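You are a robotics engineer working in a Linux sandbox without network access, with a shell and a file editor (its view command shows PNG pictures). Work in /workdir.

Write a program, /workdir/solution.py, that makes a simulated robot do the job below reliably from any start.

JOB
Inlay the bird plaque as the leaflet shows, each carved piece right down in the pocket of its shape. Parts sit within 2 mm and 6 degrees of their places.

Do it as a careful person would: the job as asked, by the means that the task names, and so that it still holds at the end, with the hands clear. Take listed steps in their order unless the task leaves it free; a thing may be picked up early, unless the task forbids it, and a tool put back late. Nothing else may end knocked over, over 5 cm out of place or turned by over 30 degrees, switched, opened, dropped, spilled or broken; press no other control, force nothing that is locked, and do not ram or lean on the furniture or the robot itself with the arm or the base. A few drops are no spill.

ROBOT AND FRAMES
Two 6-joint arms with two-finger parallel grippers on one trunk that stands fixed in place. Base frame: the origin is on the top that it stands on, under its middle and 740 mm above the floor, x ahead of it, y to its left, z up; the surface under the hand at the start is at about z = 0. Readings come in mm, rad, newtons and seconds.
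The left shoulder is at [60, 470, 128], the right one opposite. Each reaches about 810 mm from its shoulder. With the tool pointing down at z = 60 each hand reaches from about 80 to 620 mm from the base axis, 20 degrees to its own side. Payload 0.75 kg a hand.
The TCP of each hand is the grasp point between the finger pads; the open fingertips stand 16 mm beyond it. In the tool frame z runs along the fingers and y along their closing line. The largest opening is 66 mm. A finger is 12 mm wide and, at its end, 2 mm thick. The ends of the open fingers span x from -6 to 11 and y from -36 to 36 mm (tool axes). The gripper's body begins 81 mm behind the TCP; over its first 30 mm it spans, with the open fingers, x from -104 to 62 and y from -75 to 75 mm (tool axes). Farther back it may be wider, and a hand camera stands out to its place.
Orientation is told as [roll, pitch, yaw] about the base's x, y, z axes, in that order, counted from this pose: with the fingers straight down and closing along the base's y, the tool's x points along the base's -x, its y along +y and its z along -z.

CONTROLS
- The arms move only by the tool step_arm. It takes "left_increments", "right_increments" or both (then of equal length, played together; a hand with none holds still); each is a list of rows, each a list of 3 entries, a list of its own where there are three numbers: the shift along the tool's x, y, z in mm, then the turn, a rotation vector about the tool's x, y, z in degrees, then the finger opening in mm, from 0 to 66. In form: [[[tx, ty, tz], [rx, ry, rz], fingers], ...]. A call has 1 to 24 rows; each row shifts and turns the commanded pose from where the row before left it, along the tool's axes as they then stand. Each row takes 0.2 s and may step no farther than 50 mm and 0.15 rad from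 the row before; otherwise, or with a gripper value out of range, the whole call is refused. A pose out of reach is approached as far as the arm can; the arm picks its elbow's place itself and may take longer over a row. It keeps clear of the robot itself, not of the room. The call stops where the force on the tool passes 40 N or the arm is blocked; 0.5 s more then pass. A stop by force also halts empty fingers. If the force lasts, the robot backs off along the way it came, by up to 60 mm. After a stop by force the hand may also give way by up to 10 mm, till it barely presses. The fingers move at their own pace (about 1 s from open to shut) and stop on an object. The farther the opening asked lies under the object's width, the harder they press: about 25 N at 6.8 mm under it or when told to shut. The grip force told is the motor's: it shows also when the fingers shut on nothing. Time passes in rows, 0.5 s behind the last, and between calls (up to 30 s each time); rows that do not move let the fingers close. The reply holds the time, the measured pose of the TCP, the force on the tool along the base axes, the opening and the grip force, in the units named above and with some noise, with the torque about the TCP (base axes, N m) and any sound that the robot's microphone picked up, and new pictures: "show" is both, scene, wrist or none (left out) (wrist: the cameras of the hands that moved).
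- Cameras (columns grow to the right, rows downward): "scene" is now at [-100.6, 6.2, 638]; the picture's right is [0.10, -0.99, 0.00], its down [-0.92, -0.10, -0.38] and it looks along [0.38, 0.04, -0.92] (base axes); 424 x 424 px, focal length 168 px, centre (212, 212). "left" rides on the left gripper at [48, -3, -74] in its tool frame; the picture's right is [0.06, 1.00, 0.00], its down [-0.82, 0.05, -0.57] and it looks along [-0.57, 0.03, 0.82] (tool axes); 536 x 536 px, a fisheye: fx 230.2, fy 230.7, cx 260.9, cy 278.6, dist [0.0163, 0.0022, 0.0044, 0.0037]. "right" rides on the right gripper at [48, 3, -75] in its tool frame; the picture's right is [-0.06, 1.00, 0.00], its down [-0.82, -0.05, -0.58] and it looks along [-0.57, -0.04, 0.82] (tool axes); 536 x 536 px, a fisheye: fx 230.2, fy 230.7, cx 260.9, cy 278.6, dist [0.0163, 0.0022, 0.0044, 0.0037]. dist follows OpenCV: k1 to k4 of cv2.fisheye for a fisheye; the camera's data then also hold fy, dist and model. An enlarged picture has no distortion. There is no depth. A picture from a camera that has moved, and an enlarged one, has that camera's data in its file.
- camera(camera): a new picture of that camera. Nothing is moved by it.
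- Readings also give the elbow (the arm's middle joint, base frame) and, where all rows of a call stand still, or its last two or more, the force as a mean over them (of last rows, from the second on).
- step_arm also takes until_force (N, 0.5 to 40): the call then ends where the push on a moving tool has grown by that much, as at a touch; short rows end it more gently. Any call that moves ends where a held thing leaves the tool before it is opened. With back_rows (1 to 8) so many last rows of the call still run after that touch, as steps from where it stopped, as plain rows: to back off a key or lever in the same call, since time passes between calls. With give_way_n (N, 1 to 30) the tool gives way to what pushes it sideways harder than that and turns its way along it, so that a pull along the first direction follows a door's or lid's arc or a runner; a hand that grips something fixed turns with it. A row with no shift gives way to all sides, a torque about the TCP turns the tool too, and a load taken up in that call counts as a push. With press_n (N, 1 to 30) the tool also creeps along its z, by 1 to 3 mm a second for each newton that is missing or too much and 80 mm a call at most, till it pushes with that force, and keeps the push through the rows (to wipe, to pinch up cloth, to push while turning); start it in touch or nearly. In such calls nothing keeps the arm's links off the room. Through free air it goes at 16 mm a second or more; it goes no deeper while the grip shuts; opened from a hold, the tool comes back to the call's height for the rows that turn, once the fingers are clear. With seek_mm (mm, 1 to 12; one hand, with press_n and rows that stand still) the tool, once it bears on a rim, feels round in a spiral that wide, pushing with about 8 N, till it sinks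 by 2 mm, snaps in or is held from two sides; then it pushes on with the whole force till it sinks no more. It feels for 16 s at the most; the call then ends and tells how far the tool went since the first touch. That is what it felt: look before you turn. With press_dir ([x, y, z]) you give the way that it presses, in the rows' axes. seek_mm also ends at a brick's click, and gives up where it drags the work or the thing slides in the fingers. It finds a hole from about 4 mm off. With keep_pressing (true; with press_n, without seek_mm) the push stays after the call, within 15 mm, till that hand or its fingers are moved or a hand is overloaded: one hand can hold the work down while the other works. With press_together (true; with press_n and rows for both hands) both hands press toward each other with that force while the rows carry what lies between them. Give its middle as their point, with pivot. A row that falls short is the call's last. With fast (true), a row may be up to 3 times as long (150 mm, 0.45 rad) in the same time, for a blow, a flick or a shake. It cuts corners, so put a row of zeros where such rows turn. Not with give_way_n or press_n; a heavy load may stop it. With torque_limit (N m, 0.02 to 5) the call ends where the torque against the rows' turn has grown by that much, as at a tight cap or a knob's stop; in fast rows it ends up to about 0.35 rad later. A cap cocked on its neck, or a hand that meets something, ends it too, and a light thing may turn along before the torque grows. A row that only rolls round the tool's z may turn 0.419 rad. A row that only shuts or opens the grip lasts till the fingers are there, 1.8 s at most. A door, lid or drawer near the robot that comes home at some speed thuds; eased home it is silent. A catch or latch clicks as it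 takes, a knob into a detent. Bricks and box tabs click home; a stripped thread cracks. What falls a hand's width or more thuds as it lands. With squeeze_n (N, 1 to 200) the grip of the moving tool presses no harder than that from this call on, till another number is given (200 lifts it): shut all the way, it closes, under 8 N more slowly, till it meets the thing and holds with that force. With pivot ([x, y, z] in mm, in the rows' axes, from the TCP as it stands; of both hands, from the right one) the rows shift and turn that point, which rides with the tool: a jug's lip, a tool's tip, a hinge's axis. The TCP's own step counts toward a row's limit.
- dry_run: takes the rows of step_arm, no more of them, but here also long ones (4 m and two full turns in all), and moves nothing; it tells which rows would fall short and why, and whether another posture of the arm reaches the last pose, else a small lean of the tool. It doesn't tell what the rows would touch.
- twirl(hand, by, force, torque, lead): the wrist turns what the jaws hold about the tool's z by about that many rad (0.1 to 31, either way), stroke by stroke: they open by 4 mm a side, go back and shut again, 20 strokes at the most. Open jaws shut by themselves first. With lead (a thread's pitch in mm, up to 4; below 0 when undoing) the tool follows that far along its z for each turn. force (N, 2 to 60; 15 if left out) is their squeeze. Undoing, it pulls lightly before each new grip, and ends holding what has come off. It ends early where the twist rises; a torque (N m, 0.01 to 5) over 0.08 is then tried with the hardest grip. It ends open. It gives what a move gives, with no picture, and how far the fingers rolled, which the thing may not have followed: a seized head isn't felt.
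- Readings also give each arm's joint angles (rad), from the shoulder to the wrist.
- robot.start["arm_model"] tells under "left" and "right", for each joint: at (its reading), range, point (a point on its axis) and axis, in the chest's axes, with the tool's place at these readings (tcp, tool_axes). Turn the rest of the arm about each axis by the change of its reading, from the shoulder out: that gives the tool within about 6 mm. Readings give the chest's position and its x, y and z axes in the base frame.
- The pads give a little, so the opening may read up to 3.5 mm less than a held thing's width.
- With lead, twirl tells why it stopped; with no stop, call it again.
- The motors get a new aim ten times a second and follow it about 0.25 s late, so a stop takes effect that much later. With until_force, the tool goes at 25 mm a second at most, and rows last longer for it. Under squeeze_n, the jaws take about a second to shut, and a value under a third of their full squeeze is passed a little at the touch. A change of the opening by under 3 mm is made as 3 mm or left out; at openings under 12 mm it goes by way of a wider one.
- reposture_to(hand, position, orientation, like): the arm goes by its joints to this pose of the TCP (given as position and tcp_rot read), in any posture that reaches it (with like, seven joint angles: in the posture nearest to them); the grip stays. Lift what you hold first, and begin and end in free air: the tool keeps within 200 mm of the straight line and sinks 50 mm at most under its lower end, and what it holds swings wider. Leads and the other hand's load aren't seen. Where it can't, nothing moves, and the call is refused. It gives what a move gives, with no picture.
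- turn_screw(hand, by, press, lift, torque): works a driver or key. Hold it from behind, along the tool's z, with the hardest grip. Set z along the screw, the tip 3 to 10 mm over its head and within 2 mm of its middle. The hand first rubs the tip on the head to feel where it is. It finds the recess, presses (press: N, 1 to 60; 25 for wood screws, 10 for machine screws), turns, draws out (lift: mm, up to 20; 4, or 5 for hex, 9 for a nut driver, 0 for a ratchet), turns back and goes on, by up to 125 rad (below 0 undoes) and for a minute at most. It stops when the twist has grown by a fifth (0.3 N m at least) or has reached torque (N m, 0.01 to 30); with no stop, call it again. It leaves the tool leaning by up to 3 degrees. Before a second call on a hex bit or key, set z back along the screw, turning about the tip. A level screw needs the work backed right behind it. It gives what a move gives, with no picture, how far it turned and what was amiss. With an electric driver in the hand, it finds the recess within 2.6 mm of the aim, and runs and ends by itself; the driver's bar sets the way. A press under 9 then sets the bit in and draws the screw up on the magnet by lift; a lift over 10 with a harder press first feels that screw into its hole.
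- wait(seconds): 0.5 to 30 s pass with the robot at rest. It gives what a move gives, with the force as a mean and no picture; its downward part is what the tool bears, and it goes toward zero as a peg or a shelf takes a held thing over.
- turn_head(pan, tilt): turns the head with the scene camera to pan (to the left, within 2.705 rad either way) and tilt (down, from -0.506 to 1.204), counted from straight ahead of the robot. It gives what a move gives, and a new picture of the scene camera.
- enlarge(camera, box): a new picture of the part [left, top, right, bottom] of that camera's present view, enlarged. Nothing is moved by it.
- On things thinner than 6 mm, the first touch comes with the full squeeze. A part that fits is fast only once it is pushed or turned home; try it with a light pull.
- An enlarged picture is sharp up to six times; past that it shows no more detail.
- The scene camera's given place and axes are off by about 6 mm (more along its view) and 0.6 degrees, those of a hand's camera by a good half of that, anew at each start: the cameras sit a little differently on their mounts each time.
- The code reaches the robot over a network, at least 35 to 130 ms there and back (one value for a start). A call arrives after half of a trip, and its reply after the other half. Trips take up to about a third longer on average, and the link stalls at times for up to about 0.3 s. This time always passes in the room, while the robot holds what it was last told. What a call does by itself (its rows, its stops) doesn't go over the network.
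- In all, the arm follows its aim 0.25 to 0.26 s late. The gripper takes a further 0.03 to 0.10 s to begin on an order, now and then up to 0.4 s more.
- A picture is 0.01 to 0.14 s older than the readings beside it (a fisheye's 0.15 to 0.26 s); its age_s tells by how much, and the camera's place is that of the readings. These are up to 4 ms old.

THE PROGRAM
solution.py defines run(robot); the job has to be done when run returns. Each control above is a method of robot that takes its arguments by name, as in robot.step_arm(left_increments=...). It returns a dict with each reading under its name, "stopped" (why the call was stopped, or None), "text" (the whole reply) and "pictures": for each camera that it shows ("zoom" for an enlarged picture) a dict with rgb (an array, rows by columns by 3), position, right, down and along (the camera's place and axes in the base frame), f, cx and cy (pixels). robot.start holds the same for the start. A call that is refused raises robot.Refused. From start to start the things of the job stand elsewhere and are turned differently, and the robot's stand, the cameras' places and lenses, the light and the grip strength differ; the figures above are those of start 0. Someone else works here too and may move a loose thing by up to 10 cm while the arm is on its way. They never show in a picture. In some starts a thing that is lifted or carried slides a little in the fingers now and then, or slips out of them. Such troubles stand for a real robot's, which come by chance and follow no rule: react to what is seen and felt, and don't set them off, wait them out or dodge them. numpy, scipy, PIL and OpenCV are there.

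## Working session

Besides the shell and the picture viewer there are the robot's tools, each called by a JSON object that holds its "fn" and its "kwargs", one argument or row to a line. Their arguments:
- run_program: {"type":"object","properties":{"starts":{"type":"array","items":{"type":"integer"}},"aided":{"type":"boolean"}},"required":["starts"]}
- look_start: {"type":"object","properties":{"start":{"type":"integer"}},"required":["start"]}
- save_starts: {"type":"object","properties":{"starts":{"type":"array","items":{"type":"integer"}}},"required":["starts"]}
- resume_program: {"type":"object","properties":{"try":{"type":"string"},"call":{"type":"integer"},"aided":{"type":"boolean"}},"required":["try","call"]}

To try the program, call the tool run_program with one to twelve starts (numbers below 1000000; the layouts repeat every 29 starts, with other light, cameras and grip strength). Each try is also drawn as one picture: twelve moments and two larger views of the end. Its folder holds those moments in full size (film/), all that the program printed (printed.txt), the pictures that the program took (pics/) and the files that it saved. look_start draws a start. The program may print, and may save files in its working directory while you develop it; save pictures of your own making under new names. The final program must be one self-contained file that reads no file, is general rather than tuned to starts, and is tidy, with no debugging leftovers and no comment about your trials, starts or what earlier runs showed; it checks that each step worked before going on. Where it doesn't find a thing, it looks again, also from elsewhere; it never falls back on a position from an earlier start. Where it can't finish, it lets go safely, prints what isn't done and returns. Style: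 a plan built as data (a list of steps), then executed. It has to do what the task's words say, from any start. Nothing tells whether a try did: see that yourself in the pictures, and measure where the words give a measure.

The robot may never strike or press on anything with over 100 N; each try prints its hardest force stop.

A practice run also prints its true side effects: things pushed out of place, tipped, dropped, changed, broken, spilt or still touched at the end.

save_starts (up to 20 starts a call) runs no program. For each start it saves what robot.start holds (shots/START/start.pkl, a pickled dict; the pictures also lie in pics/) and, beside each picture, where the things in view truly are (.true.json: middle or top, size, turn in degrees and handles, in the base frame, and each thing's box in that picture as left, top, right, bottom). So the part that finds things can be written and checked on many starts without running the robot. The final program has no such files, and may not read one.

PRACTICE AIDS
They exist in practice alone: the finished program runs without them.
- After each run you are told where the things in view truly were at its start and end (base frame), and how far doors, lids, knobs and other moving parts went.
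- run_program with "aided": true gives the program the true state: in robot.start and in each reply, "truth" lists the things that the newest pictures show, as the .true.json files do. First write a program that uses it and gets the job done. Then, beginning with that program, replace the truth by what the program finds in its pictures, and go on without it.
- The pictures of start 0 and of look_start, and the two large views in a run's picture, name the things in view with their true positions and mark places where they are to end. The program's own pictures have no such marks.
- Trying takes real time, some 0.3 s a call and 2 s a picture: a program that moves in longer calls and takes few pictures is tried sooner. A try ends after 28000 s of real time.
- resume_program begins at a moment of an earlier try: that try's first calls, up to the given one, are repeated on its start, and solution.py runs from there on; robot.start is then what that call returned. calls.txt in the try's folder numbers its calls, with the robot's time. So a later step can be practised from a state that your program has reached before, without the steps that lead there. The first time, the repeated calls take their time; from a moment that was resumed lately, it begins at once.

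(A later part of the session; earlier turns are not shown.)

View /workdir/runs/022_start11/film.png

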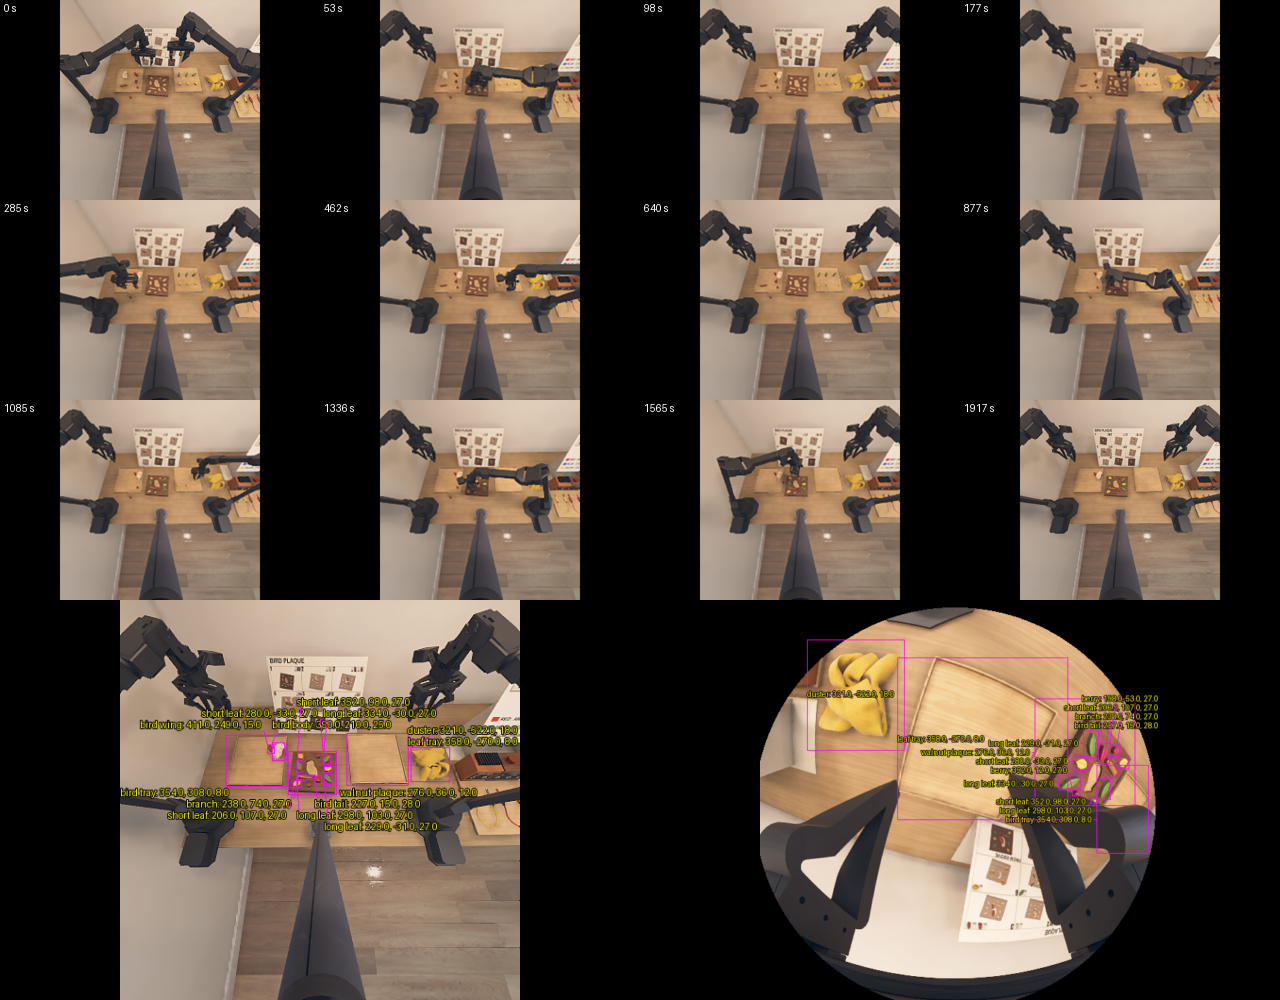

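```bash
cd /workdir && wc -l src/* dev/* && cat src/a_geometry.py src/b_shapes.py
```

```text
   114 src/a_geometry.py
   316 src/b_shapes.py
   266 src/c_vision.py
   219 src/d_arms.py
   176 src/e_table.py
   185 src/f_planning.py
   292 src/g_skills.py
   192 src/h_job.py
    16 dev/a1.py
     9 dev/a2.py
    72 dev/ba.py
     2 dev/build.sh
    19 dev/c1.py
    42 dev/dbg.py
     9 dev/dev_list.py
    18 dev/e1.py
    11 dev/e2.py
    30 dev/e3.py
    26 dev/e4.py
    14 dev/e5.py
    39 dev/e6.py
    20 dev/e7.py
    66 dev/e8.py
     4 dev/ed.py
    57 dev/explib.py
    18 dev/f1.py
     7 dev/f2.py
    54 dev/f3.py
     2 dev/final.sh
    26 dev/gather.py
    39 dev/j1.py
    14 dev/k1.py
    12 dev/k2.py
    16 dev/k3.py
    20 dev/k4.py
    21 dev/k5.py
    33 dev/k6.py
    30 dev/k7.py
     4 dev/lg.sh
    14 dev/lib.py
     9 dev/m1.py
    31 dev/m2.py
    57 dev/m3.py
    70 dev/m3b.py
    31 dev/m4.py
    90 dev/m5.py
     9 dev/m6.py
    10 dev/mont.py
    22 dev/p1.py
     9 dev/p2.py
    51 dev/pieces.pkl
    13 dev/pockets.pkl
     3 dev/pockets2.pkl
     2 dev/poses23.pkl
    10 dev/put.py
    29 dev/q1.py
    24 dev/q2.py
    29 dev/q3.py
    34 dev/q4.py
    16 dev/q5.py
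    13 dev/r1.py
    21 dev/r2.py
    17 dev/r3.py
    13 dev/r4.py
     3 dev/r5.py
     8 dev/r6.py
     7 dev/r7.py
    18 dev/rec.py
   221 dev/seat14.pkl
     2 dev/shapes.pkl
    27 dev/show.py
    18 dev/sum.py
    31 dev/t1.py
    33 dev/t2.py
    11 dev/v1.py
    26 dev/v2.py
    33 dev/v3.py
  2666 dev/views14.pkl
    67 dev/vis0.py
    45 dev/x_drop.py
    25 dev/x_dry.py
    38 dev/x_slip.py
    37 dev/x_tumble.py
  6453 total
import functools
import itertools
from collections import Counter
from dataclasses import dataclass

import cv2
import numpy as np
from numpy.lib.stride_tricks import sliding_window_view
from scipy.ndimage import map_coordinates, maximum_filter, median_filter
from scipy.optimize import least_squares
from scipy.spatial import ConvexHull
from scipy.spatial.transform import Rotation

# ----------------------------------------------------------------------------- geometry
# Lengths are in mm and angles in rad. A pose is a 4 x 4 matrix.

inv = np.linalg.inv
norm = np.linalg.norm
DEG = np.pi / 180


def pose(shift=(0, 0, 0), turn=(0, 0, 0)):
    """The pose with this origin and this rotation vector."""
    matrix = np.eye(4)
    matrix[:3, :3] = cv2.Rodrigues(np.array(turn, float))[0]
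    matrix[:3, 3] = shift
    return matrix


def flat_pose(x, y, z, yaw):
    return pose((x, y, z), (0, 0, yaw))


def turn_of(matrix):
    return Rotation.from_matrix(matrix[:3, :3]).as_rotvec()


def yaw_of(matrix):
    return np.arctan2(matrix[1, 0] - matrix[0, 1], matrix[0, 0] + matrix[1, 1])


def tilt_of(matrix):
    return np.arccos(np.clip(matrix[2, 2], -1, 1))


def carry(matrix, points):
    return np.asarray(points, float) @ matrix[:3, :3].T + matrix[:3, 3]


def raised(matrix, height):
    return pose((0, 0, height)) @ matrix


def between(start, end, share):
    return pose(share * (end[:3, 3] - start[:3, 3])) @ start @ pose(turn=share * turn_of(inv(start) @ end))


def apart(first, second, radius=30):
    """How far a thing of this radius moves from one pose to the other."""
    return np.hypot(norm(first[:3, 3] - second[:3, 3]), radius * norm(turn_of(inv(first) @ second)))


def wrap(angle):
    return (angle + np.pi) % (2 * np.pi) - np.pi


def unit(vectors):
    return vectors / (norm(vectors, axis=-1, keepdims=True) + 1e-12)


def at_height(points, z):
    return np.column_stack([points, np.broadcast_to(z, len(points))])


def inward_normals(polygon):
    sides = unit(np.roll(polygon, -1, 0) - polygon)
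    return np.column_stack([-sides[:, 1], sides[:, 0]])


def inset(polygon, margin):
    """An anticlockwise polygon with every side moved inward by the margin."""
    after = inward_normals(polygon)
    before = np.roll(after, 1, 0)
    return polygon + margin * (after + before) / (1 + (after * before).sum(1))[:, None]


def convex(points):
    """The anticlockwise polygon round these points, as seen from above."""
    return points[ConvexHull(points[:, :2].round(6)).vertices, :2]


def depth_inside(polygon, points):
    """How far each point lies inside the polygon (below zero: outside)."""
    sides = np.roll(polygon, -1, 0) - polygon
    offsets = points[:, None, :2] - polygon
    share = np.clip((offsets * sides).sum(2) / (sides ** 2).sum(1), 0, 1)
    distance = norm(offsets - share[..., None] * sides, axis=2).min(1)
    spans = (offsets[..., 1] >= 0) != (offsets[..., 1] >= sides[:, 1])
    left = (sides[:, 0] * offsets[..., 1] - sides[:, 1] * offsets[..., 0] > 0) == (sides[:, 1] > 0)
    return np.where((spans & left).sum(1) % 2 == 1, distance, -distance)


def along_sides(polygon, spacing, trim=0.6):
    """Points spread along a polygon's sides, clear of the corners, and the side of each."""
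    points, sides = [], []
    for index, (start, end) in enumerate(zip(polygon, np.roll(polygon, -1, 0))):
        length = norm(end - start)
        count = max(1, round((length - 2 * trim) / spacing))
        reach = trim + (np.arange(count) + 0.5) / count * (length - 2 * trim)
        points.append(start + np.outer(reach / length, end - start))
        sides += [index] * count
    return np.vstack(points), np.array(sides)


# ----------------------------------------------------------------------------- the kit's shapes

CLEARANCE = 0.46
POCKET_DEPTH = 5.55

POCKET_OUTLINES = {
    "body": [(-29.92, 32.54), (-23.21, 24.58), (-24.97, 4.55), (-22.72, -8.25), (-15.51, -24.92),
             (-7.15, -32.75), (1.64, -38.50), (18.37, -36.13), (25.84, -38.06), (29.53, -43.66),
             (27.99, -12.62), (24.52, -1.73), (10.12, 19.72), (6.53, 36.67), (3.23, 41.91), (-3.19, 44.57),
             (-11.54, 43.45), (-19.04, 37.62)],
    "wing": [(-2.64, 27.37), (-6.95, 27.33), (-14.63, 21.52), (-15.70, 9.49), (-13.17, -1.27), (-2.56, -24.38),
             (10.21, -23.16), (16.18, -23.70), (15.26, -4.68), (12.08, 4.97)],
    "tail": [(-13.80, 15.89), (-6.54, -12.72), (5.11, -14.61), (16.30, -14.56), (1.88, 15.96)],
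    "branch": [(-28.64, 11.65), (-31.90, 3.53), (-29.61, -3.23), (6.85, -9.42), (32.29, -8.59), (35.83, 0.28),
               (8.36, 6.59)],
    "long leaf": [(29.23, -0.25), (15.27, 7.71), (-0.08, 11.26), (-16.26, 7.50), (-27.34, -0.39),
                  (-16.64, -7.83), (-2.22, -10.92), (12.76, -8.33)],
    "short leaf": [(20.07, 0.73), (8.85, 10.41), (-3.35, 12.71), (-13.64, 7.97), (-19.08, 0.73),
                   (-12.13, -8.80), (0.06, -13.32), (12.58, -8.50)],
    "berry": [(9.61 * np.cos(k * np.pi / 8), 9.61 * np.sin(k * np.pi / 8)) for k in range(16)],
}
# Each piece's carved top: how far it lies within the pocket's outline, and the height at which its
# edge shows on the far side and on the near side.
TOPS = {"body": (0.51, 19.56, 19.81), "wing": (0.48, 16.87, 17.01), "tail": (0.33, 17.90, 18.21),
        "branch": (0.40, 17.35, 16.45), "long leaf": (0.37, 17.01, 17.28), "short leaf": (0.29, 16.84, 16.92),
        "berry": (0.38, 16.79, 17.11)}
# Colours against the table's wood, as logarithms of red over green, blue over green, and green.
RED, WALNUT = (0.52, 0.15, -0.72), (0.2, 0.1, -0.6)
TINTS = {"body": (-0.07, 0.14, 0.19), "wing": RED, "tail": RED, "berry": RED, "branch": (0.24, -0.09, -0.41),
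         "long leaf": (-0.35, -0.28, -0.25), "short leaf": (0.0, -0.45, 0.06)}
# Weights of red, green and blue that rise from walnut to pale wood, even in shade, and from black to any colour.
PALER, BRIGHTER = np.array([-2.6, 5.0, -1.2]), np.array([0, 1.7, 0])
PLAQUE_HALF, PLAQUE_HEIGHT = 105.0, 24.0
TRAY_FLOOR = 6.3

# name: (kind of piece, x, y, yaw in degrees), from the plaque's middle, the bird's head toward +y
POCKETS = {
    "body": ("body", -7.53, 13.47, 0.0),
    "wing": ("wing", 0.37, 4.77, 0.0),
    "tail": ("tail", 22.78, -48.04, 0.0),
    "branch": ("branch", -36.39, -39.39, 0.0),
    "left long leaf": ("long leaf", -67.19, 17.79, 102.94),
    "upper long leaf": ("long leaf", 62.34, 61.27, 52.90),
    "lower long leaf": ("long leaf", 69.23, -42.20, -52.17),
    "upper short leaf": ("short leaf", -66.10, 72.52, 126.59),
    "right short leaf": ("short leaf", 68.55, 7.86, 11.61),
    "lower short leaf": ("short leaf", -66.57, -74.13, -143.31),
    "upper berry": ("berry", 19.97, 77.91, 0.0),
    "lower berry": ("berry", -12.01, -77.99, 0.0),
}


def kind_of(pocket):
    return POCKETS[pocket][0]


def seat(pocket):
    """The pose of the seated piece in the plaque's frame; the wing's pocket is in the body."""
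    _, x, y, yaw = POCKETS[pocket]
    z = PLAQUE_HEIGHT - POCKET_DEPTH
    if pocket == "wing":
        z += TOPS["body"][1] - POCKET_DEPTH
    return flat_pose(x, y, z, yaw * DEG)


def pocket_outline(pocket):
    return carry(seat(pocket), at_height(np.array(POCKET_OUTLINES[kind_of(pocket)]), 0))[:, :2]


@dataclass
class Edges:
    """Points on a model's edges, with the edges' directions.

    rise weighs red, green and blue so that their sum rises toward the left of the direction;
    it is zero where any change of colour will do.
    """
    points: np.ndarray
    directions: np.ndarray
    rise: np.ndarray

    @staticmethod
    def around(polygon, z, spacing, rise=(0, 0, 0)):
        points, sides = along_sides(polygon, spacing)
        directions = unit(np.roll(polygon, -1, 0) - polygon)[sides]
        return Edges(at_height(points, z), at_height(directions, 0), np.tile(rise, (len(points), 1)))

    @staticmethod
    def line(start, end, count, rise=(0, 0, 0)):
        points = np.linspace(start, end, count + 2)[1:-1]
        return Edges(points, np.tile(unit(end - start), (count, 1)), np.tile(rise, (count, 1)))

    @staticmethod
    def join(parts):
        return Edges(*(np.concatenate(column) for column in
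                       zip(*((e.points, e.directions, e.rise) for e in parts))))

    def __getitem__(self, keep):
        return Edges(self.points[keep], self.directions[keep], self.rise[keep])

    def __len__(self):
        return len(self.points)

    def moved(self, matrix):
        return Edges(carry(matrix, self.points), self.directions @ matrix[:3, :3].T, self.rise)

    def inward(self, distance):
        """The points of an outline's edges, moved this far into it."""
        return self.points + distance * np.cross((0, 0, 1), self.directions)

    def facing(self, eye):
        """Above zero where the eye is on the outer side of an outline's edge."""
        sight = unit(eye - self.points)
        return sight[:, 0] * self.directions[:, 1] - sight[:, 1] * self.directions[:, 0]


def sight_at(points, eye, z):
    """Where the lines from the eye through the points cross the height z."""
    return points + (eye - points) * ((z - points[:, 2]) / (eye[2] - points[:, 2]))[:, None]


class Piece:
    """A carved piece: an upright prism whose frame lies in the middle of its underside."""

    upright, on_side = True, False
    rest = np.eye(4)

    def __init__(self, kind):
        self.kind, self.round = kind, kind == "berry"
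        margin, self.height, near_height = TOPS[kind]
        self.outline = inset(np.array(POCKET_OUTLINES[kind]), CLEARANCE)
        self.radius = norm(self.outline, axis=1).max()
        self.middle = np.array([0, 0, self.height / 2])
        self.corners = at_height(self.outline, 0)
        self.hull = np.vstack([self.corners, at_height(self.outline, self.height)])
        spacing = 1.5 if kind == "body" else 1.0
        top = inset(np.array(POCKET_OUTLINES[kind]), margin)
        self.far, self.near = Edges.around(top, self.height, spacing), Edges.around(top, near_height, spacing)
        self.foot = Edges.around(self.outline, 0, spacing)
        self.marks = self.foot[:0]
        if kind == "body":
            wing = pocket_outline("wing") - seat("body")[:2, 3]
            self.marks = Edges.around(wing, self.height, spacing)

    def top(self, eye, least=0.07):
        """The top's edges, but for those that run close beside the foot's."""
        return Edges.join([self.far[self.far.facing(eye) < 0.015], self.near[self.near.facing(eye) > least]])

    def edges(self, eye):
        """The edges that show from the eye, which is given in the piece's frame."""
        above = eye[2] > self.height / 2
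        parts, rim = ([self.top(eye), self.marks], self.foot) if above else ([self.foot], self.near)
        walls = [rim[rim.facing(eye) > 0.012]]
        facing = -(inward_normals(self.outline) * unit(eye - self.corners)[:, :2]).sum(1)
        for corner, this, last in zip(self.corners, facing, np.roll(facing, 1)):
            if this * last < 0 and max(this, last) > 0.05:
                walls.append(Edges.line(corner, corner + (0, 0, self.height), 10))
        walls = Edges.join(walls)
        if 0 < eye[2] < self.height + 1:
            return Edges.join([walls, parts[0][parts[0].facing(eye) > 0.012]])
        clear = depth_inside(self.outline, sight_at(walls.points, eye, self.height * above)) < -0.15
        return Edges.join(parts + [walls[clear]])

    def hides(self, points, eye, margin=1.0):
        """Which points lie behind or within the piece as seen from the eye (all in its frame)."""
        hidden = np.zeros(len(points), bool)
        near = norm(np.cross(points - self.middle, unit(eye - points)), axis=1) < self.radius + 12 + margin
        for z in np.linspace(0, self.height, 5):
            test = near & (points[:, 2] < z + 1)
            hidden[test] |= depth_inside(self.outline, sight_at(points[test], eye, z)) > -margin
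        return hidden


class Toppled:
    """A piece that lies upside down, or on its side with its top toward +y.

    Its frame is level and lies on the ground under the piece; rest is the piece's own frame in it.
    """

    upright = False

    def __init__(self, piece, turn):
        self.piece, self.kind = piece, piece.kind
        self.on_side = turn[2, 2] > -0.5
        self.round = piece.round and not self.on_side
        self.rest = pose((*-carry(turn, piece.middle)[:2], -carry(turn, piece.hull)[:, 2].min())) @ turn
        self.hull, self.middle = carry(self.rest, piece.hull), carry(self.rest, piece.middle)
        self.outline = convex(self.hull) if self.on_side else carry(self.rest, piece.corners)[::-1, :2]
        self.height, self.radius = self.hull[:, 2].max(), piece.radius

    def edges(self, eye):
        return self.piece.edges(carry(inv(self.rest), eye)).moved(self.rest)


def rests_of(piece):
    """The ways in which a piece can lie: upright, upside down, and on each side that it balances on."""
    corners = convex(piece.outline)
    turns = [pose(turn=(np.pi, 0, 0))]
    for start, end in zip(corners, np.roll(corners, -1, 0)):
        along = unit(end - start)
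        if start @ along < 0 < end @ along and norm(start - start @ along * along) < 30:
            turns.append(pose(turn=(-np.pi / 2, 0, 0)) @ pose(turn=(0, 0, np.pi - np.arctan2(along[1], along[0]))))
    return [piece] + [Toppled(piece, turn) for turn in turns[:2 if piece.round else None]]


PIECES = {kind: Piece(kind) for kind in POCKET_OUTLINES}
RESTS = {kind: rests_of(piece) for kind, piece in PIECES.items()}


class Plaque:
    """The dark plaque with its pale pocket floors; its frame lies in the middle of its underside.

    filled gives the pose of the piece in each pocket that has one; doubtful names those
    of them whose piece has yet to be seen right down.
    """

    outline = PLAQUE_HALF * np.array([(-1, -1), (1, -1), (1, 1), (-1, 1)], float)
    middle = np.array([0, 0, PLAQUE_HEIGHT])
    height = PLAQUE_HEIGHT
    radius = 150.0

    def __init__(self):
        self.filled, self.doubtful = {}, set()
        self.far = Edges.around(self.outline, PLAQUE_HEIGHT, 2.5, -PALER)
        self.near = Edges.around(self.outline, PLAQUE_HEIGHT, 2.5, BRIGHTER)
        self.outlines = {name: pocket_outline(name) for name in POCKETS if name != "wing"}
        self.rims = {name: Edges.around(outline, PLAQUE_HEIGHT, 1.5, PALER)
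                     for name, outline in self.outlines.items()}

    @property
    def inlaid(self):
        return {name: frame for name, frame in self.filled.items() if name not in self.doubtful}

    def empty(self, pocket):
        """Notes that this pocket has no piece; the wing's pocket goes with the body."""
        for name in (pocket, "wing") if pocket == "body" else (pocket,):
            self.filled.pop(name, None)
            self.doubtful.discard(name)

    def edges(self, eye):
        """The border, the rims of the pale floors and the tops of inlaid pieces, as far as they show."""
        floor = PLAQUE_HEIGHT - POCKET_DEPTH
        parts = [self.far[self.far.facing(eye) < 0], self.near[self.near.facing(eye) > 0.04]]
        for name, rim in self.rims.items():
            if name not in self.filled:
                near = rim[rim.facing(eye) >= 0]
                far = rim[rim.facing(eye) < 0].moved(pose((0, 0, -POCKET_DEPTH)))
                for edges, z in ((near, floor), (far, PLAQUE_HEIGHT)):
                    parts.append(edges[depth_inside(self.outlines[name], sight_at(edges.inward(1), eye, z)) > 0.8])
        edges = Edges.join(parts)
        parts = [edges[~self.hides(edges.points, eye)]]
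        for name, frame in self.inlaid.items():
            top = PIECES[kind_of(name)].top(carry(inv(frame), eye), 0.2).moved(frame)
            parts.append(top[~self.hides(top.points, eye, but=name)])
        return Edges.join(parts)

    def hides(self, points, eye, but=None):
        """Which points lie behind inlaid pieces."""
        hidden = np.zeros(len(points), bool)
        for name, frame in self.filled.items():
            if name != but:
                into = inv(frame)
                hidden |= PIECES[kind_of(name)].hides(carry(into, points), carry(into, eye), 1.5)
        return hidden

    def cover(self, pocket, frame):
        """Tells which points of a pocket's piece are sunk or behind others, with the plaque at this pose.

        The pose and the points are in a camera's frame.
        """
        into, rim = inv(frame), seat(pocket)[2, 3] + POCKET_DEPTH + 0.7
        return lambda points: (carry(into, points)[:, 2] < rim) | self.hides(carry(into, points), into[:3, 3], pocket)

    def place_of(self, pocket):
        """Where a piece belongs; the wing goes by where the body has come to lie."""
        return self.filled["body"] @ inv(seat("body")) @ seat("wing") if pocket == "wing" else seat(pocket)


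class Tray:
    """A shallow wooden tray, known by its rim."""

    outline = np.array([(-145, -130), (145, -130), (145, 130), (-145, 130)], float)
    height = 15.0
    radius = 195.0
    middle = np.array([0, 0, height])
    rim = Edges.around(inset(outline, 2.5), height - 3, 6.0)

    def edges(self, eye):
        return self.rim


class Fingers:
    """The fingertips as the hand's camera sees them, in the tool's frame."""

    TIP = np.array([3.4, 0.0, 16.6])
    PROFILE = np.array([(14.7, 10.3, -10), (8.45, 1.9, 16.6), (8.45, 0.3, 16.6), (-1.6, 0.3, 16.6), (-9.4, 0.3, -30)])
    KNUCKLE = np.array([21.5, 0.0, -37.5])
    middle = TIP

    def __init__(self, opening):
        self.opening = opening
        self.profiles = {side: (self.PROFILE + (0, opening / 2, 0)) * (1, side, 1) for side in (1, -1)}

    def edges(self, eye):
        return Edges.join([Edges.line(start, end, count, -side * BRIGHTER) for side, profile in self.profiles.items()
                           for start, end, count in zip(profile, profile[1:], (20, 2, 10, 24))])

    def hides(self, points, eye, margin=1.0):
        sights = unit(points - eye)
        by_knuckles = sights @ np.cross((0, 1, 0), self.KNUCKLE - eye) < 0
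        hidden = np.zeros(len(points), bool)
        for side, profile in self.profiles.items():
            normals = side * unit(np.cross(profile[:-1] - eye, profile[1:] - eye))
            outer, _, end, inner = (sights @ normals.T < margin / norm(self.TIP - eye)).T
            hidden |= (points[:, 1] * side > self.opening / 2 + 0.5) & (outer | by_knuckles) & end & inner
        return hidden
```

```bash
cd /workdir && cat src/c_vision.py
```

```text
# ----------------------------------------------------------------------------- seeing

CHROMA = (2.5, 1.5, 1.0)
CONVINCING = 0.82


class View:
    """A picture with its camera: a pinhole, or a fisheye when it has distortion terms."""

    def __init__(self, picture):
        self.rgb = picture["rgb"]
        self.size = self.rgb.shape[0]
        left, _, right = np.linalg.svd(np.column_stack([picture[k] for k in ("right", "down", "along")]))
        self.pose = pose(picture["position"])
        self.pose[:3, :3] = left @ right
        self.focal = np.array([picture["f"], picture.get("fy", picture["f"])], float)
        self.centre = np.array([picture["cx"], picture["cy"]]) - 0.5
        self.dist = picture.get("dist")

    def _stretch(self, angle):
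        return 1 + angle ** 2 * np.polyval(self.dist[::-1], angle ** 2)

    def project(self, points):
        """Pixels of points given in the camera's frame."""
        if self.dist is None:
            return points[..., :2] / np.maximum(points[..., 2:], 1e-3) * self.focal + self.centre
        spread = np.hypot(points[..., 0], points[..., 1]) + 1e-9
        angle = np.arctan2(spread, points[..., 2])
        return points[..., :2] * (angle * self._stretch(angle) / spread)[..., None] * self.focal + self.centre

    def normals(self, edges):
        """Unit steps in the picture to the left of the edges."""
        tangents = unit(self.project(edges.points + 0.05 * edges.directions) - self.project(edges.points))
        return tangents[:, ::-1] * (1, -1)

    def box(self, point, half):
        """The square of pixels that takes in this many mm round a point in the camera's frame."""
        depth = point[2] if self.dist is None else norm(point)
        reach = int(np.clip(half * self.focal[0] / depth, self.size / 12 + 1, self.size / 3))
        column, row = np.clip(self.project(point), reach, self.size - reach).astype(int).tolist()
        return [column - reach, row - reach, column + reach, row + reach]

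    def shows(self, pixels, margin=3):
        inside = ((pixels > margin) & (pixels < self.size - 1 - margin)).all(-1)
        if self.dist is not None:
            inside &= norm(pixels - self.centre, axis=-1) < 0.49 * self.size - margin
        return inside

    def smooth(self):
        return cv2.GaussianBlur(self.rgb.astype(np.float32), (0, 0), 0.6 if self.dist is not None else 0.9)

    def sample(self, pixels):
        return np.stack([map_coordinates(self.smooth[..., k], [pixels[..., 1], pixels[..., 0]],
                                         order=1, mode="nearest") for k in range(3)], -1)


@dataclass
class Fit:
    """A model's pose in the camera's frame, and how well the picture bears it out."""
    pose: np.ndarray
    support: float
    count: int


def measure_edges(view, edges, reach):
    """Looks across each edge (camera frame) for a step in the picture, up to reach pixels away.

    Gives their normals in the picture, the pixels of the best steps and the weight that each deserves.
    """
    pixels = view.project(edges.points)
    normals = view.normals(edges)
    tangents = normals[:, ::-1] * (-1, 1)
    step = 0.5 if reach < 8 else 1.0
    offsets = np.arange(-reach - step, reach + 1.5 * step, step)
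    lines = pixels[:, None] + offsets[:, None] * normals[:, None]
    colours = sum(view.sample(lines + side * tangents[:, None]) for side in (-1, 0, 1)) / 3
    slope = np.gradient(colours, step, axis=1)
    level = colours.mean(1) + 25
    signed = (slope * (edges.rise * level.mean(1, keepdims=True) / level)[:, None]).sum(2)
    strength = np.where(edges.rise.any(1)[:, None], signed, norm(slope, axis=2))
    before, here, after = strength[:, :-2], strength[:, 1:-1], strength[:, 2:]
    contrast = here / (colours[:, 1:-1].mean(2) + 25)
    merit = np.where((here >= before) & (here > after), np.sqrt(np.maximum(contrast, 0)), 0)
    best = (merit * np.exp(-0.7 * (offsets[1:-1] / reach) ** 2)).argmax(1)
    before, here, after, merit = (a[np.arange(len(best)), best] for a in (before, here, after, merit))
    shift = offsets[1:-1][best] + step * 0.5 * (before - after) / np.minimum(before - 2 * here + after, -1e-6)
    weights = np.clip((merit ** 2 - 0.015) / 0.035, 0, 1)
    return normals, pixels + np.clip(shift, -reach - 1, reach + 1)[:, None] * normals, weights


def shown_edges(view, model, frame, hidden):
    """The model's edges (camera frame) that are in view, and the share of a vote that each point has."""
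    edges = model.edges(inv(frame)[:3, 3]).moved(frame)
    edges = edges[view.shows(view.project(edges.points)) & (edges.points[:, 2] > 5)]
    if hidden is not None:
        edges = edges[~hidden(edges.points)]
    if len(edges) < 12:
        return edges[:0], np.zeros(0)
    gaps = norm(np.diff(view.project(edges.points), axis=0), axis=1)
    return edges, np.clip(np.minimum(np.append(gaps, gaps[-1]), np.append(gaps[0], gaps)) / 3, 0, 1)


def judge(view, model, frame, hidden=None):
    """How many of the model's edges are the clearest ones near their places in the view."""
    edges, votes = shown_edges(view, model, frame, hidden)
    if not len(edges):
        return Fit(frame, 0.0, 0)
    _, targets, weights = measure_edges(view, edges, 4.0)
    agreeing = votes[(norm(targets - view.project(edges.points), axis=1) < 1.1) & (weights > 0.15)].sum()
    return Fit(frame, agreeing / votes.sum(), int(agreeing))


def fit_edges(view, model, start, reaches, trust, hidden=None):
    """Moves a model from its start pose (camera frame) until its edges lie on those in the view.

    reaches: how far to search in each round, in mm at the model.
    trust: how far the start may be off, in shift and in turn, or for each of the model's six axes.
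    hidden: tells which points (camera frame) something else covers.
    """
    stiffness = np.diag(1 / np.square(np.repeat(trust, 6 // len(trust))))
    noise = 0.375 if view.dist is not None else 0.675
    centre = pose(model.middle)
    current = start @ centre
    for reach in reaches:
        edges, votes = shown_edges(view, model, current @ inv(centre), hidden)
        if not len(edges):
            break
        pixels = max(reach * view.focal[0] / norm(current[:3, 3]), 2.0)
        normals, targets, weights = measure_edges(view, edges, pixels)
        points = carry(inv(current), edges.points)
        for softness in (0.6, 0.4, 0.25, 0.2):
            placed = carry(current, points)
            here = view.project(placed)
            errors = ((here - targets) * normals).sum(1)
            slide = np.column_stack([((view.project(placed + 0.01 * axis) - here) * normals).sum(1) / 0.01
                                     for axis in current[:3, :3].T])
            jacobian = np.hstack([slide, np.cross(points, slide)])
            scale = max(softness * pixels, noise)
            weight = votes * weights / (1 + (errors / scale) ** 2) ** 2 / (3 * scale ** 2)
            away = inv(start @ centre) @ current
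            hessian = stiffness + jacobian.T @ (jacobian * weight[:, None])
            gradient = stiffness @ np.concatenate([away[:3, 3], turn_of(away)]) + jacobian.T @ (weight * errors)
            change = -np.linalg.solve(hessian, gradient)
            current = current @ pose(change[:3], change[3:])
    return judge(view, model, current @ inv(centre), hidden)


def best_fit(view, model, starts, reaches, trust, hidden=None, enough=1.0):
    """The best of the fits from these starts (base frame). It ends at one with enough support."""
    best = None
    for start in starts:
        fit = fit_edges(view, model, inv(view.pose) @ start, reaches, trust, hidden)
        if best is None or fit.support > best.support + 0.01:
            best = fit
        if best.support > enough:
            break
    return best


def improve(view, model, fit, reaches, trust, hidden):
    """A fit that does not convince is tried again from all round it."""
    if fit.support > CONVINCING:
        return fit
    steps = [pose(sign * reaches[0] * axis) for axis in np.eye(3) for sign in (1, -1)]
    steps += [pose(model.middle, step[:3, 3] / model.radius) @ pose(-model.middle) for step in steps]
    other = best_fit(view, model, [view.pose @ fit.pose @ step for step in steps], reaches, trust, hidden, CONVINCING)
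    return other if other.support > fit.support + 0.03 else fit


class Overhead:
    """A square of a level plane as a view shows it, redrawn as seen from straight above."""

    def __init__(self, view, centre, half, cell, hidden=None):
        self.eye, self.cell = view.pose[:3, 3], cell
        count = 2 * int(half / cell) + 1
        self.corner = np.array(centre, float) - cell * (count // 2) * np.array([1, 1, 0])
        cells = np.stack(np.meshgrid(np.arange(count), np.arange(count)), -1).reshape(-1, 2)
        points = carry(inv(view.pose), self.place(cells))
        pixels = view.project(points)
        seen = view.shows(pixels) & (points[:, 2] > 0)
        if hidden is not None:
            seen &= ~hidden(points)
        self.seen = seen.reshape(count, count)
        blur = 0.4 * cell * view.focal[0] / norm(self.eye - centre)
        picture = cv2.GaussianBlur(view.rgb.astype(np.float32), (0, 0), max(blur, 0.3))
        picture = cv2.remap(picture, pixels.reshape(count, count, 2).astype(np.float32), None, cv2.INTER_LINEAR)
        red, green, blue = np.log(5 + picture).transpose(2, 0, 1)
        self.colour = np.dstack([red - green, blue - green, green])

    def place(self, cells):
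        return self.corner + at_height(np.atleast_2d(cells) * self.cell, 0)

    def ridges(self):
        """For each of eight directions, how clear an edge runs that way at each cell."""
        weighted = self.colour * np.float32(CHROMA)
        along_x, along_y = (cv2.Sobel(weighted, -1, *order) / 8 for order in ((1, 0), (0, 1)))
        inner = cv2.erode(self.seen.astype(np.uint8), np.ones((3, 3), np.uint8)) > 0
        maps = []
        for angle in np.arange(8) * np.pi / 8:
            across = norm(along_y * np.cos(angle) - along_x * np.sin(angle), axis=2)
            along = norm(along_x * np.cos(angle) + along_y * np.sin(angle), axis=2)
            clear = np.maximum(across - along, 0)
            clear = clear / (clear + 0.04)
            clear[~inner] = clear[inner].mean() if inner.any() else 0
            maps.append(cv2.GaussianBlur(clear.astype(np.float32), (0, 0), 0.9))
        return np.array(maps)

    def spots(self, tint, radius, count):
        """The likeliest patches of this colour, on wood or on walnut, as (likeness, middle)."""
        if not self.seen.any():
            return []
        colour = np.where(self.seen[..., None], self.colour, np.median(self.colour[self.seen], 0))
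        coarse = max(1, round(8 / self.cell))
        ground = median_filter(colour[::coarse, ::coarse], (15, 15, 1), mode="reflect")
        contrast = colour - cv2.resize(ground, colour.shape[:2])
        likeness = np.maximum(resemblance(contrast, tint), 0.8 * resemblance(contrast, np.subtract(tint, WALNUT)))
        likeness = cv2.GaussianBlur(likeness.astype(np.float32), (0, 0), 0.4 * radius / self.cell)
        peaks = np.argwhere((likeness == maximum_filter(likeness, int(radius / self.cell) | 1)) & (likeness > 0.2))
        peaks = peaks[np.argsort(-likeness[tuple(peaks.T)])[:count]]
        return [(likeness[tuple(peak)], self.place(peak[::-1])[0]) for peak in peaks]

    def match(self, model, centre, span, yaws, scales=(1,)):
        """The model's best upright pose at each yaw near the centre, best first, as (score, pose)."""
        reach = int(span / self.cell)
        pad = reach + int(1.5 * model.radius / self.cell) + 20
        windows = sliding_window_view(np.pad(self.ridges, ((0, 0), (pad, pad), (pad, pad))),
                                      (2 * reach + 1, 2 * reach + 1), (1, 2))
        middle = np.round((centre[:2] - self.corner[:2]) / self.cell)
        top = self.place(middle)[0]
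        results = []
        for yaw in yaws:
            frame = flat_pose(*top[:2], top[2] - model.height, yaw)
            edges = model.edges(carry(inv(frame), self.eye)).moved(frame)
            edges = edges[::max(1, len(edges) // 150)]
            flat = sight_at(edges.points, self.eye, top[2]) - top
            heading = sight_at(edges.points + edges.directions, self.eye, top[2]) - top - flat
            way = np.round(np.arctan2(heading[:, 1], heading[:, 0]) * 8 / np.pi).astype(int) % 8
            best = (-1,)
            for scale in scales:
                cells = np.round(middle + scale * flat[:, :2] / self.cell).astype(int) + pad - reach
                cells = np.clip(cells, 0, windows.shape[1] - 1)
                scores = windows[way, cells[:, 1], cells[:, 0]].mean(0)
                if scores.max() > best[0]:
                    shift = np.array(np.unravel_index(scores.argmax(), scores.shape))[::-1] - reach
                    best = scores.max(), self.eye + (self.place(middle + shift)[0] - self.eye) / scale
            results.append((best[0], flat_pose(*best[1][:2], best[1][2] - model.height, yaw)))
        return sorted(results, key=lambda result: -result[0])


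def resemblance(contrast, tint):
    """From 0 to 1: how well colour contrasts agree with the one expected. Brightness counts least."""
    weights = np.array([1, 1, 0.4])
    tint = np.asarray(tint) * weights
    return np.exp(-(norm(contrast * weights - tint, axis=-1) / (0.5 * norm(tint) + 0.02)) ** 2)


def distinct(matches, count):
    """The poses of the best matches whose yaws differ clearly."""
    kept = []
    for score, frame in matches:
        if score > 0.75 * matches[0][0] and all(abs(wrap(yaw_of(frame) - yaw_of(k))) > 25 * DEG for k in kept):
            kept.append(frame)
    return kept[:count]
```

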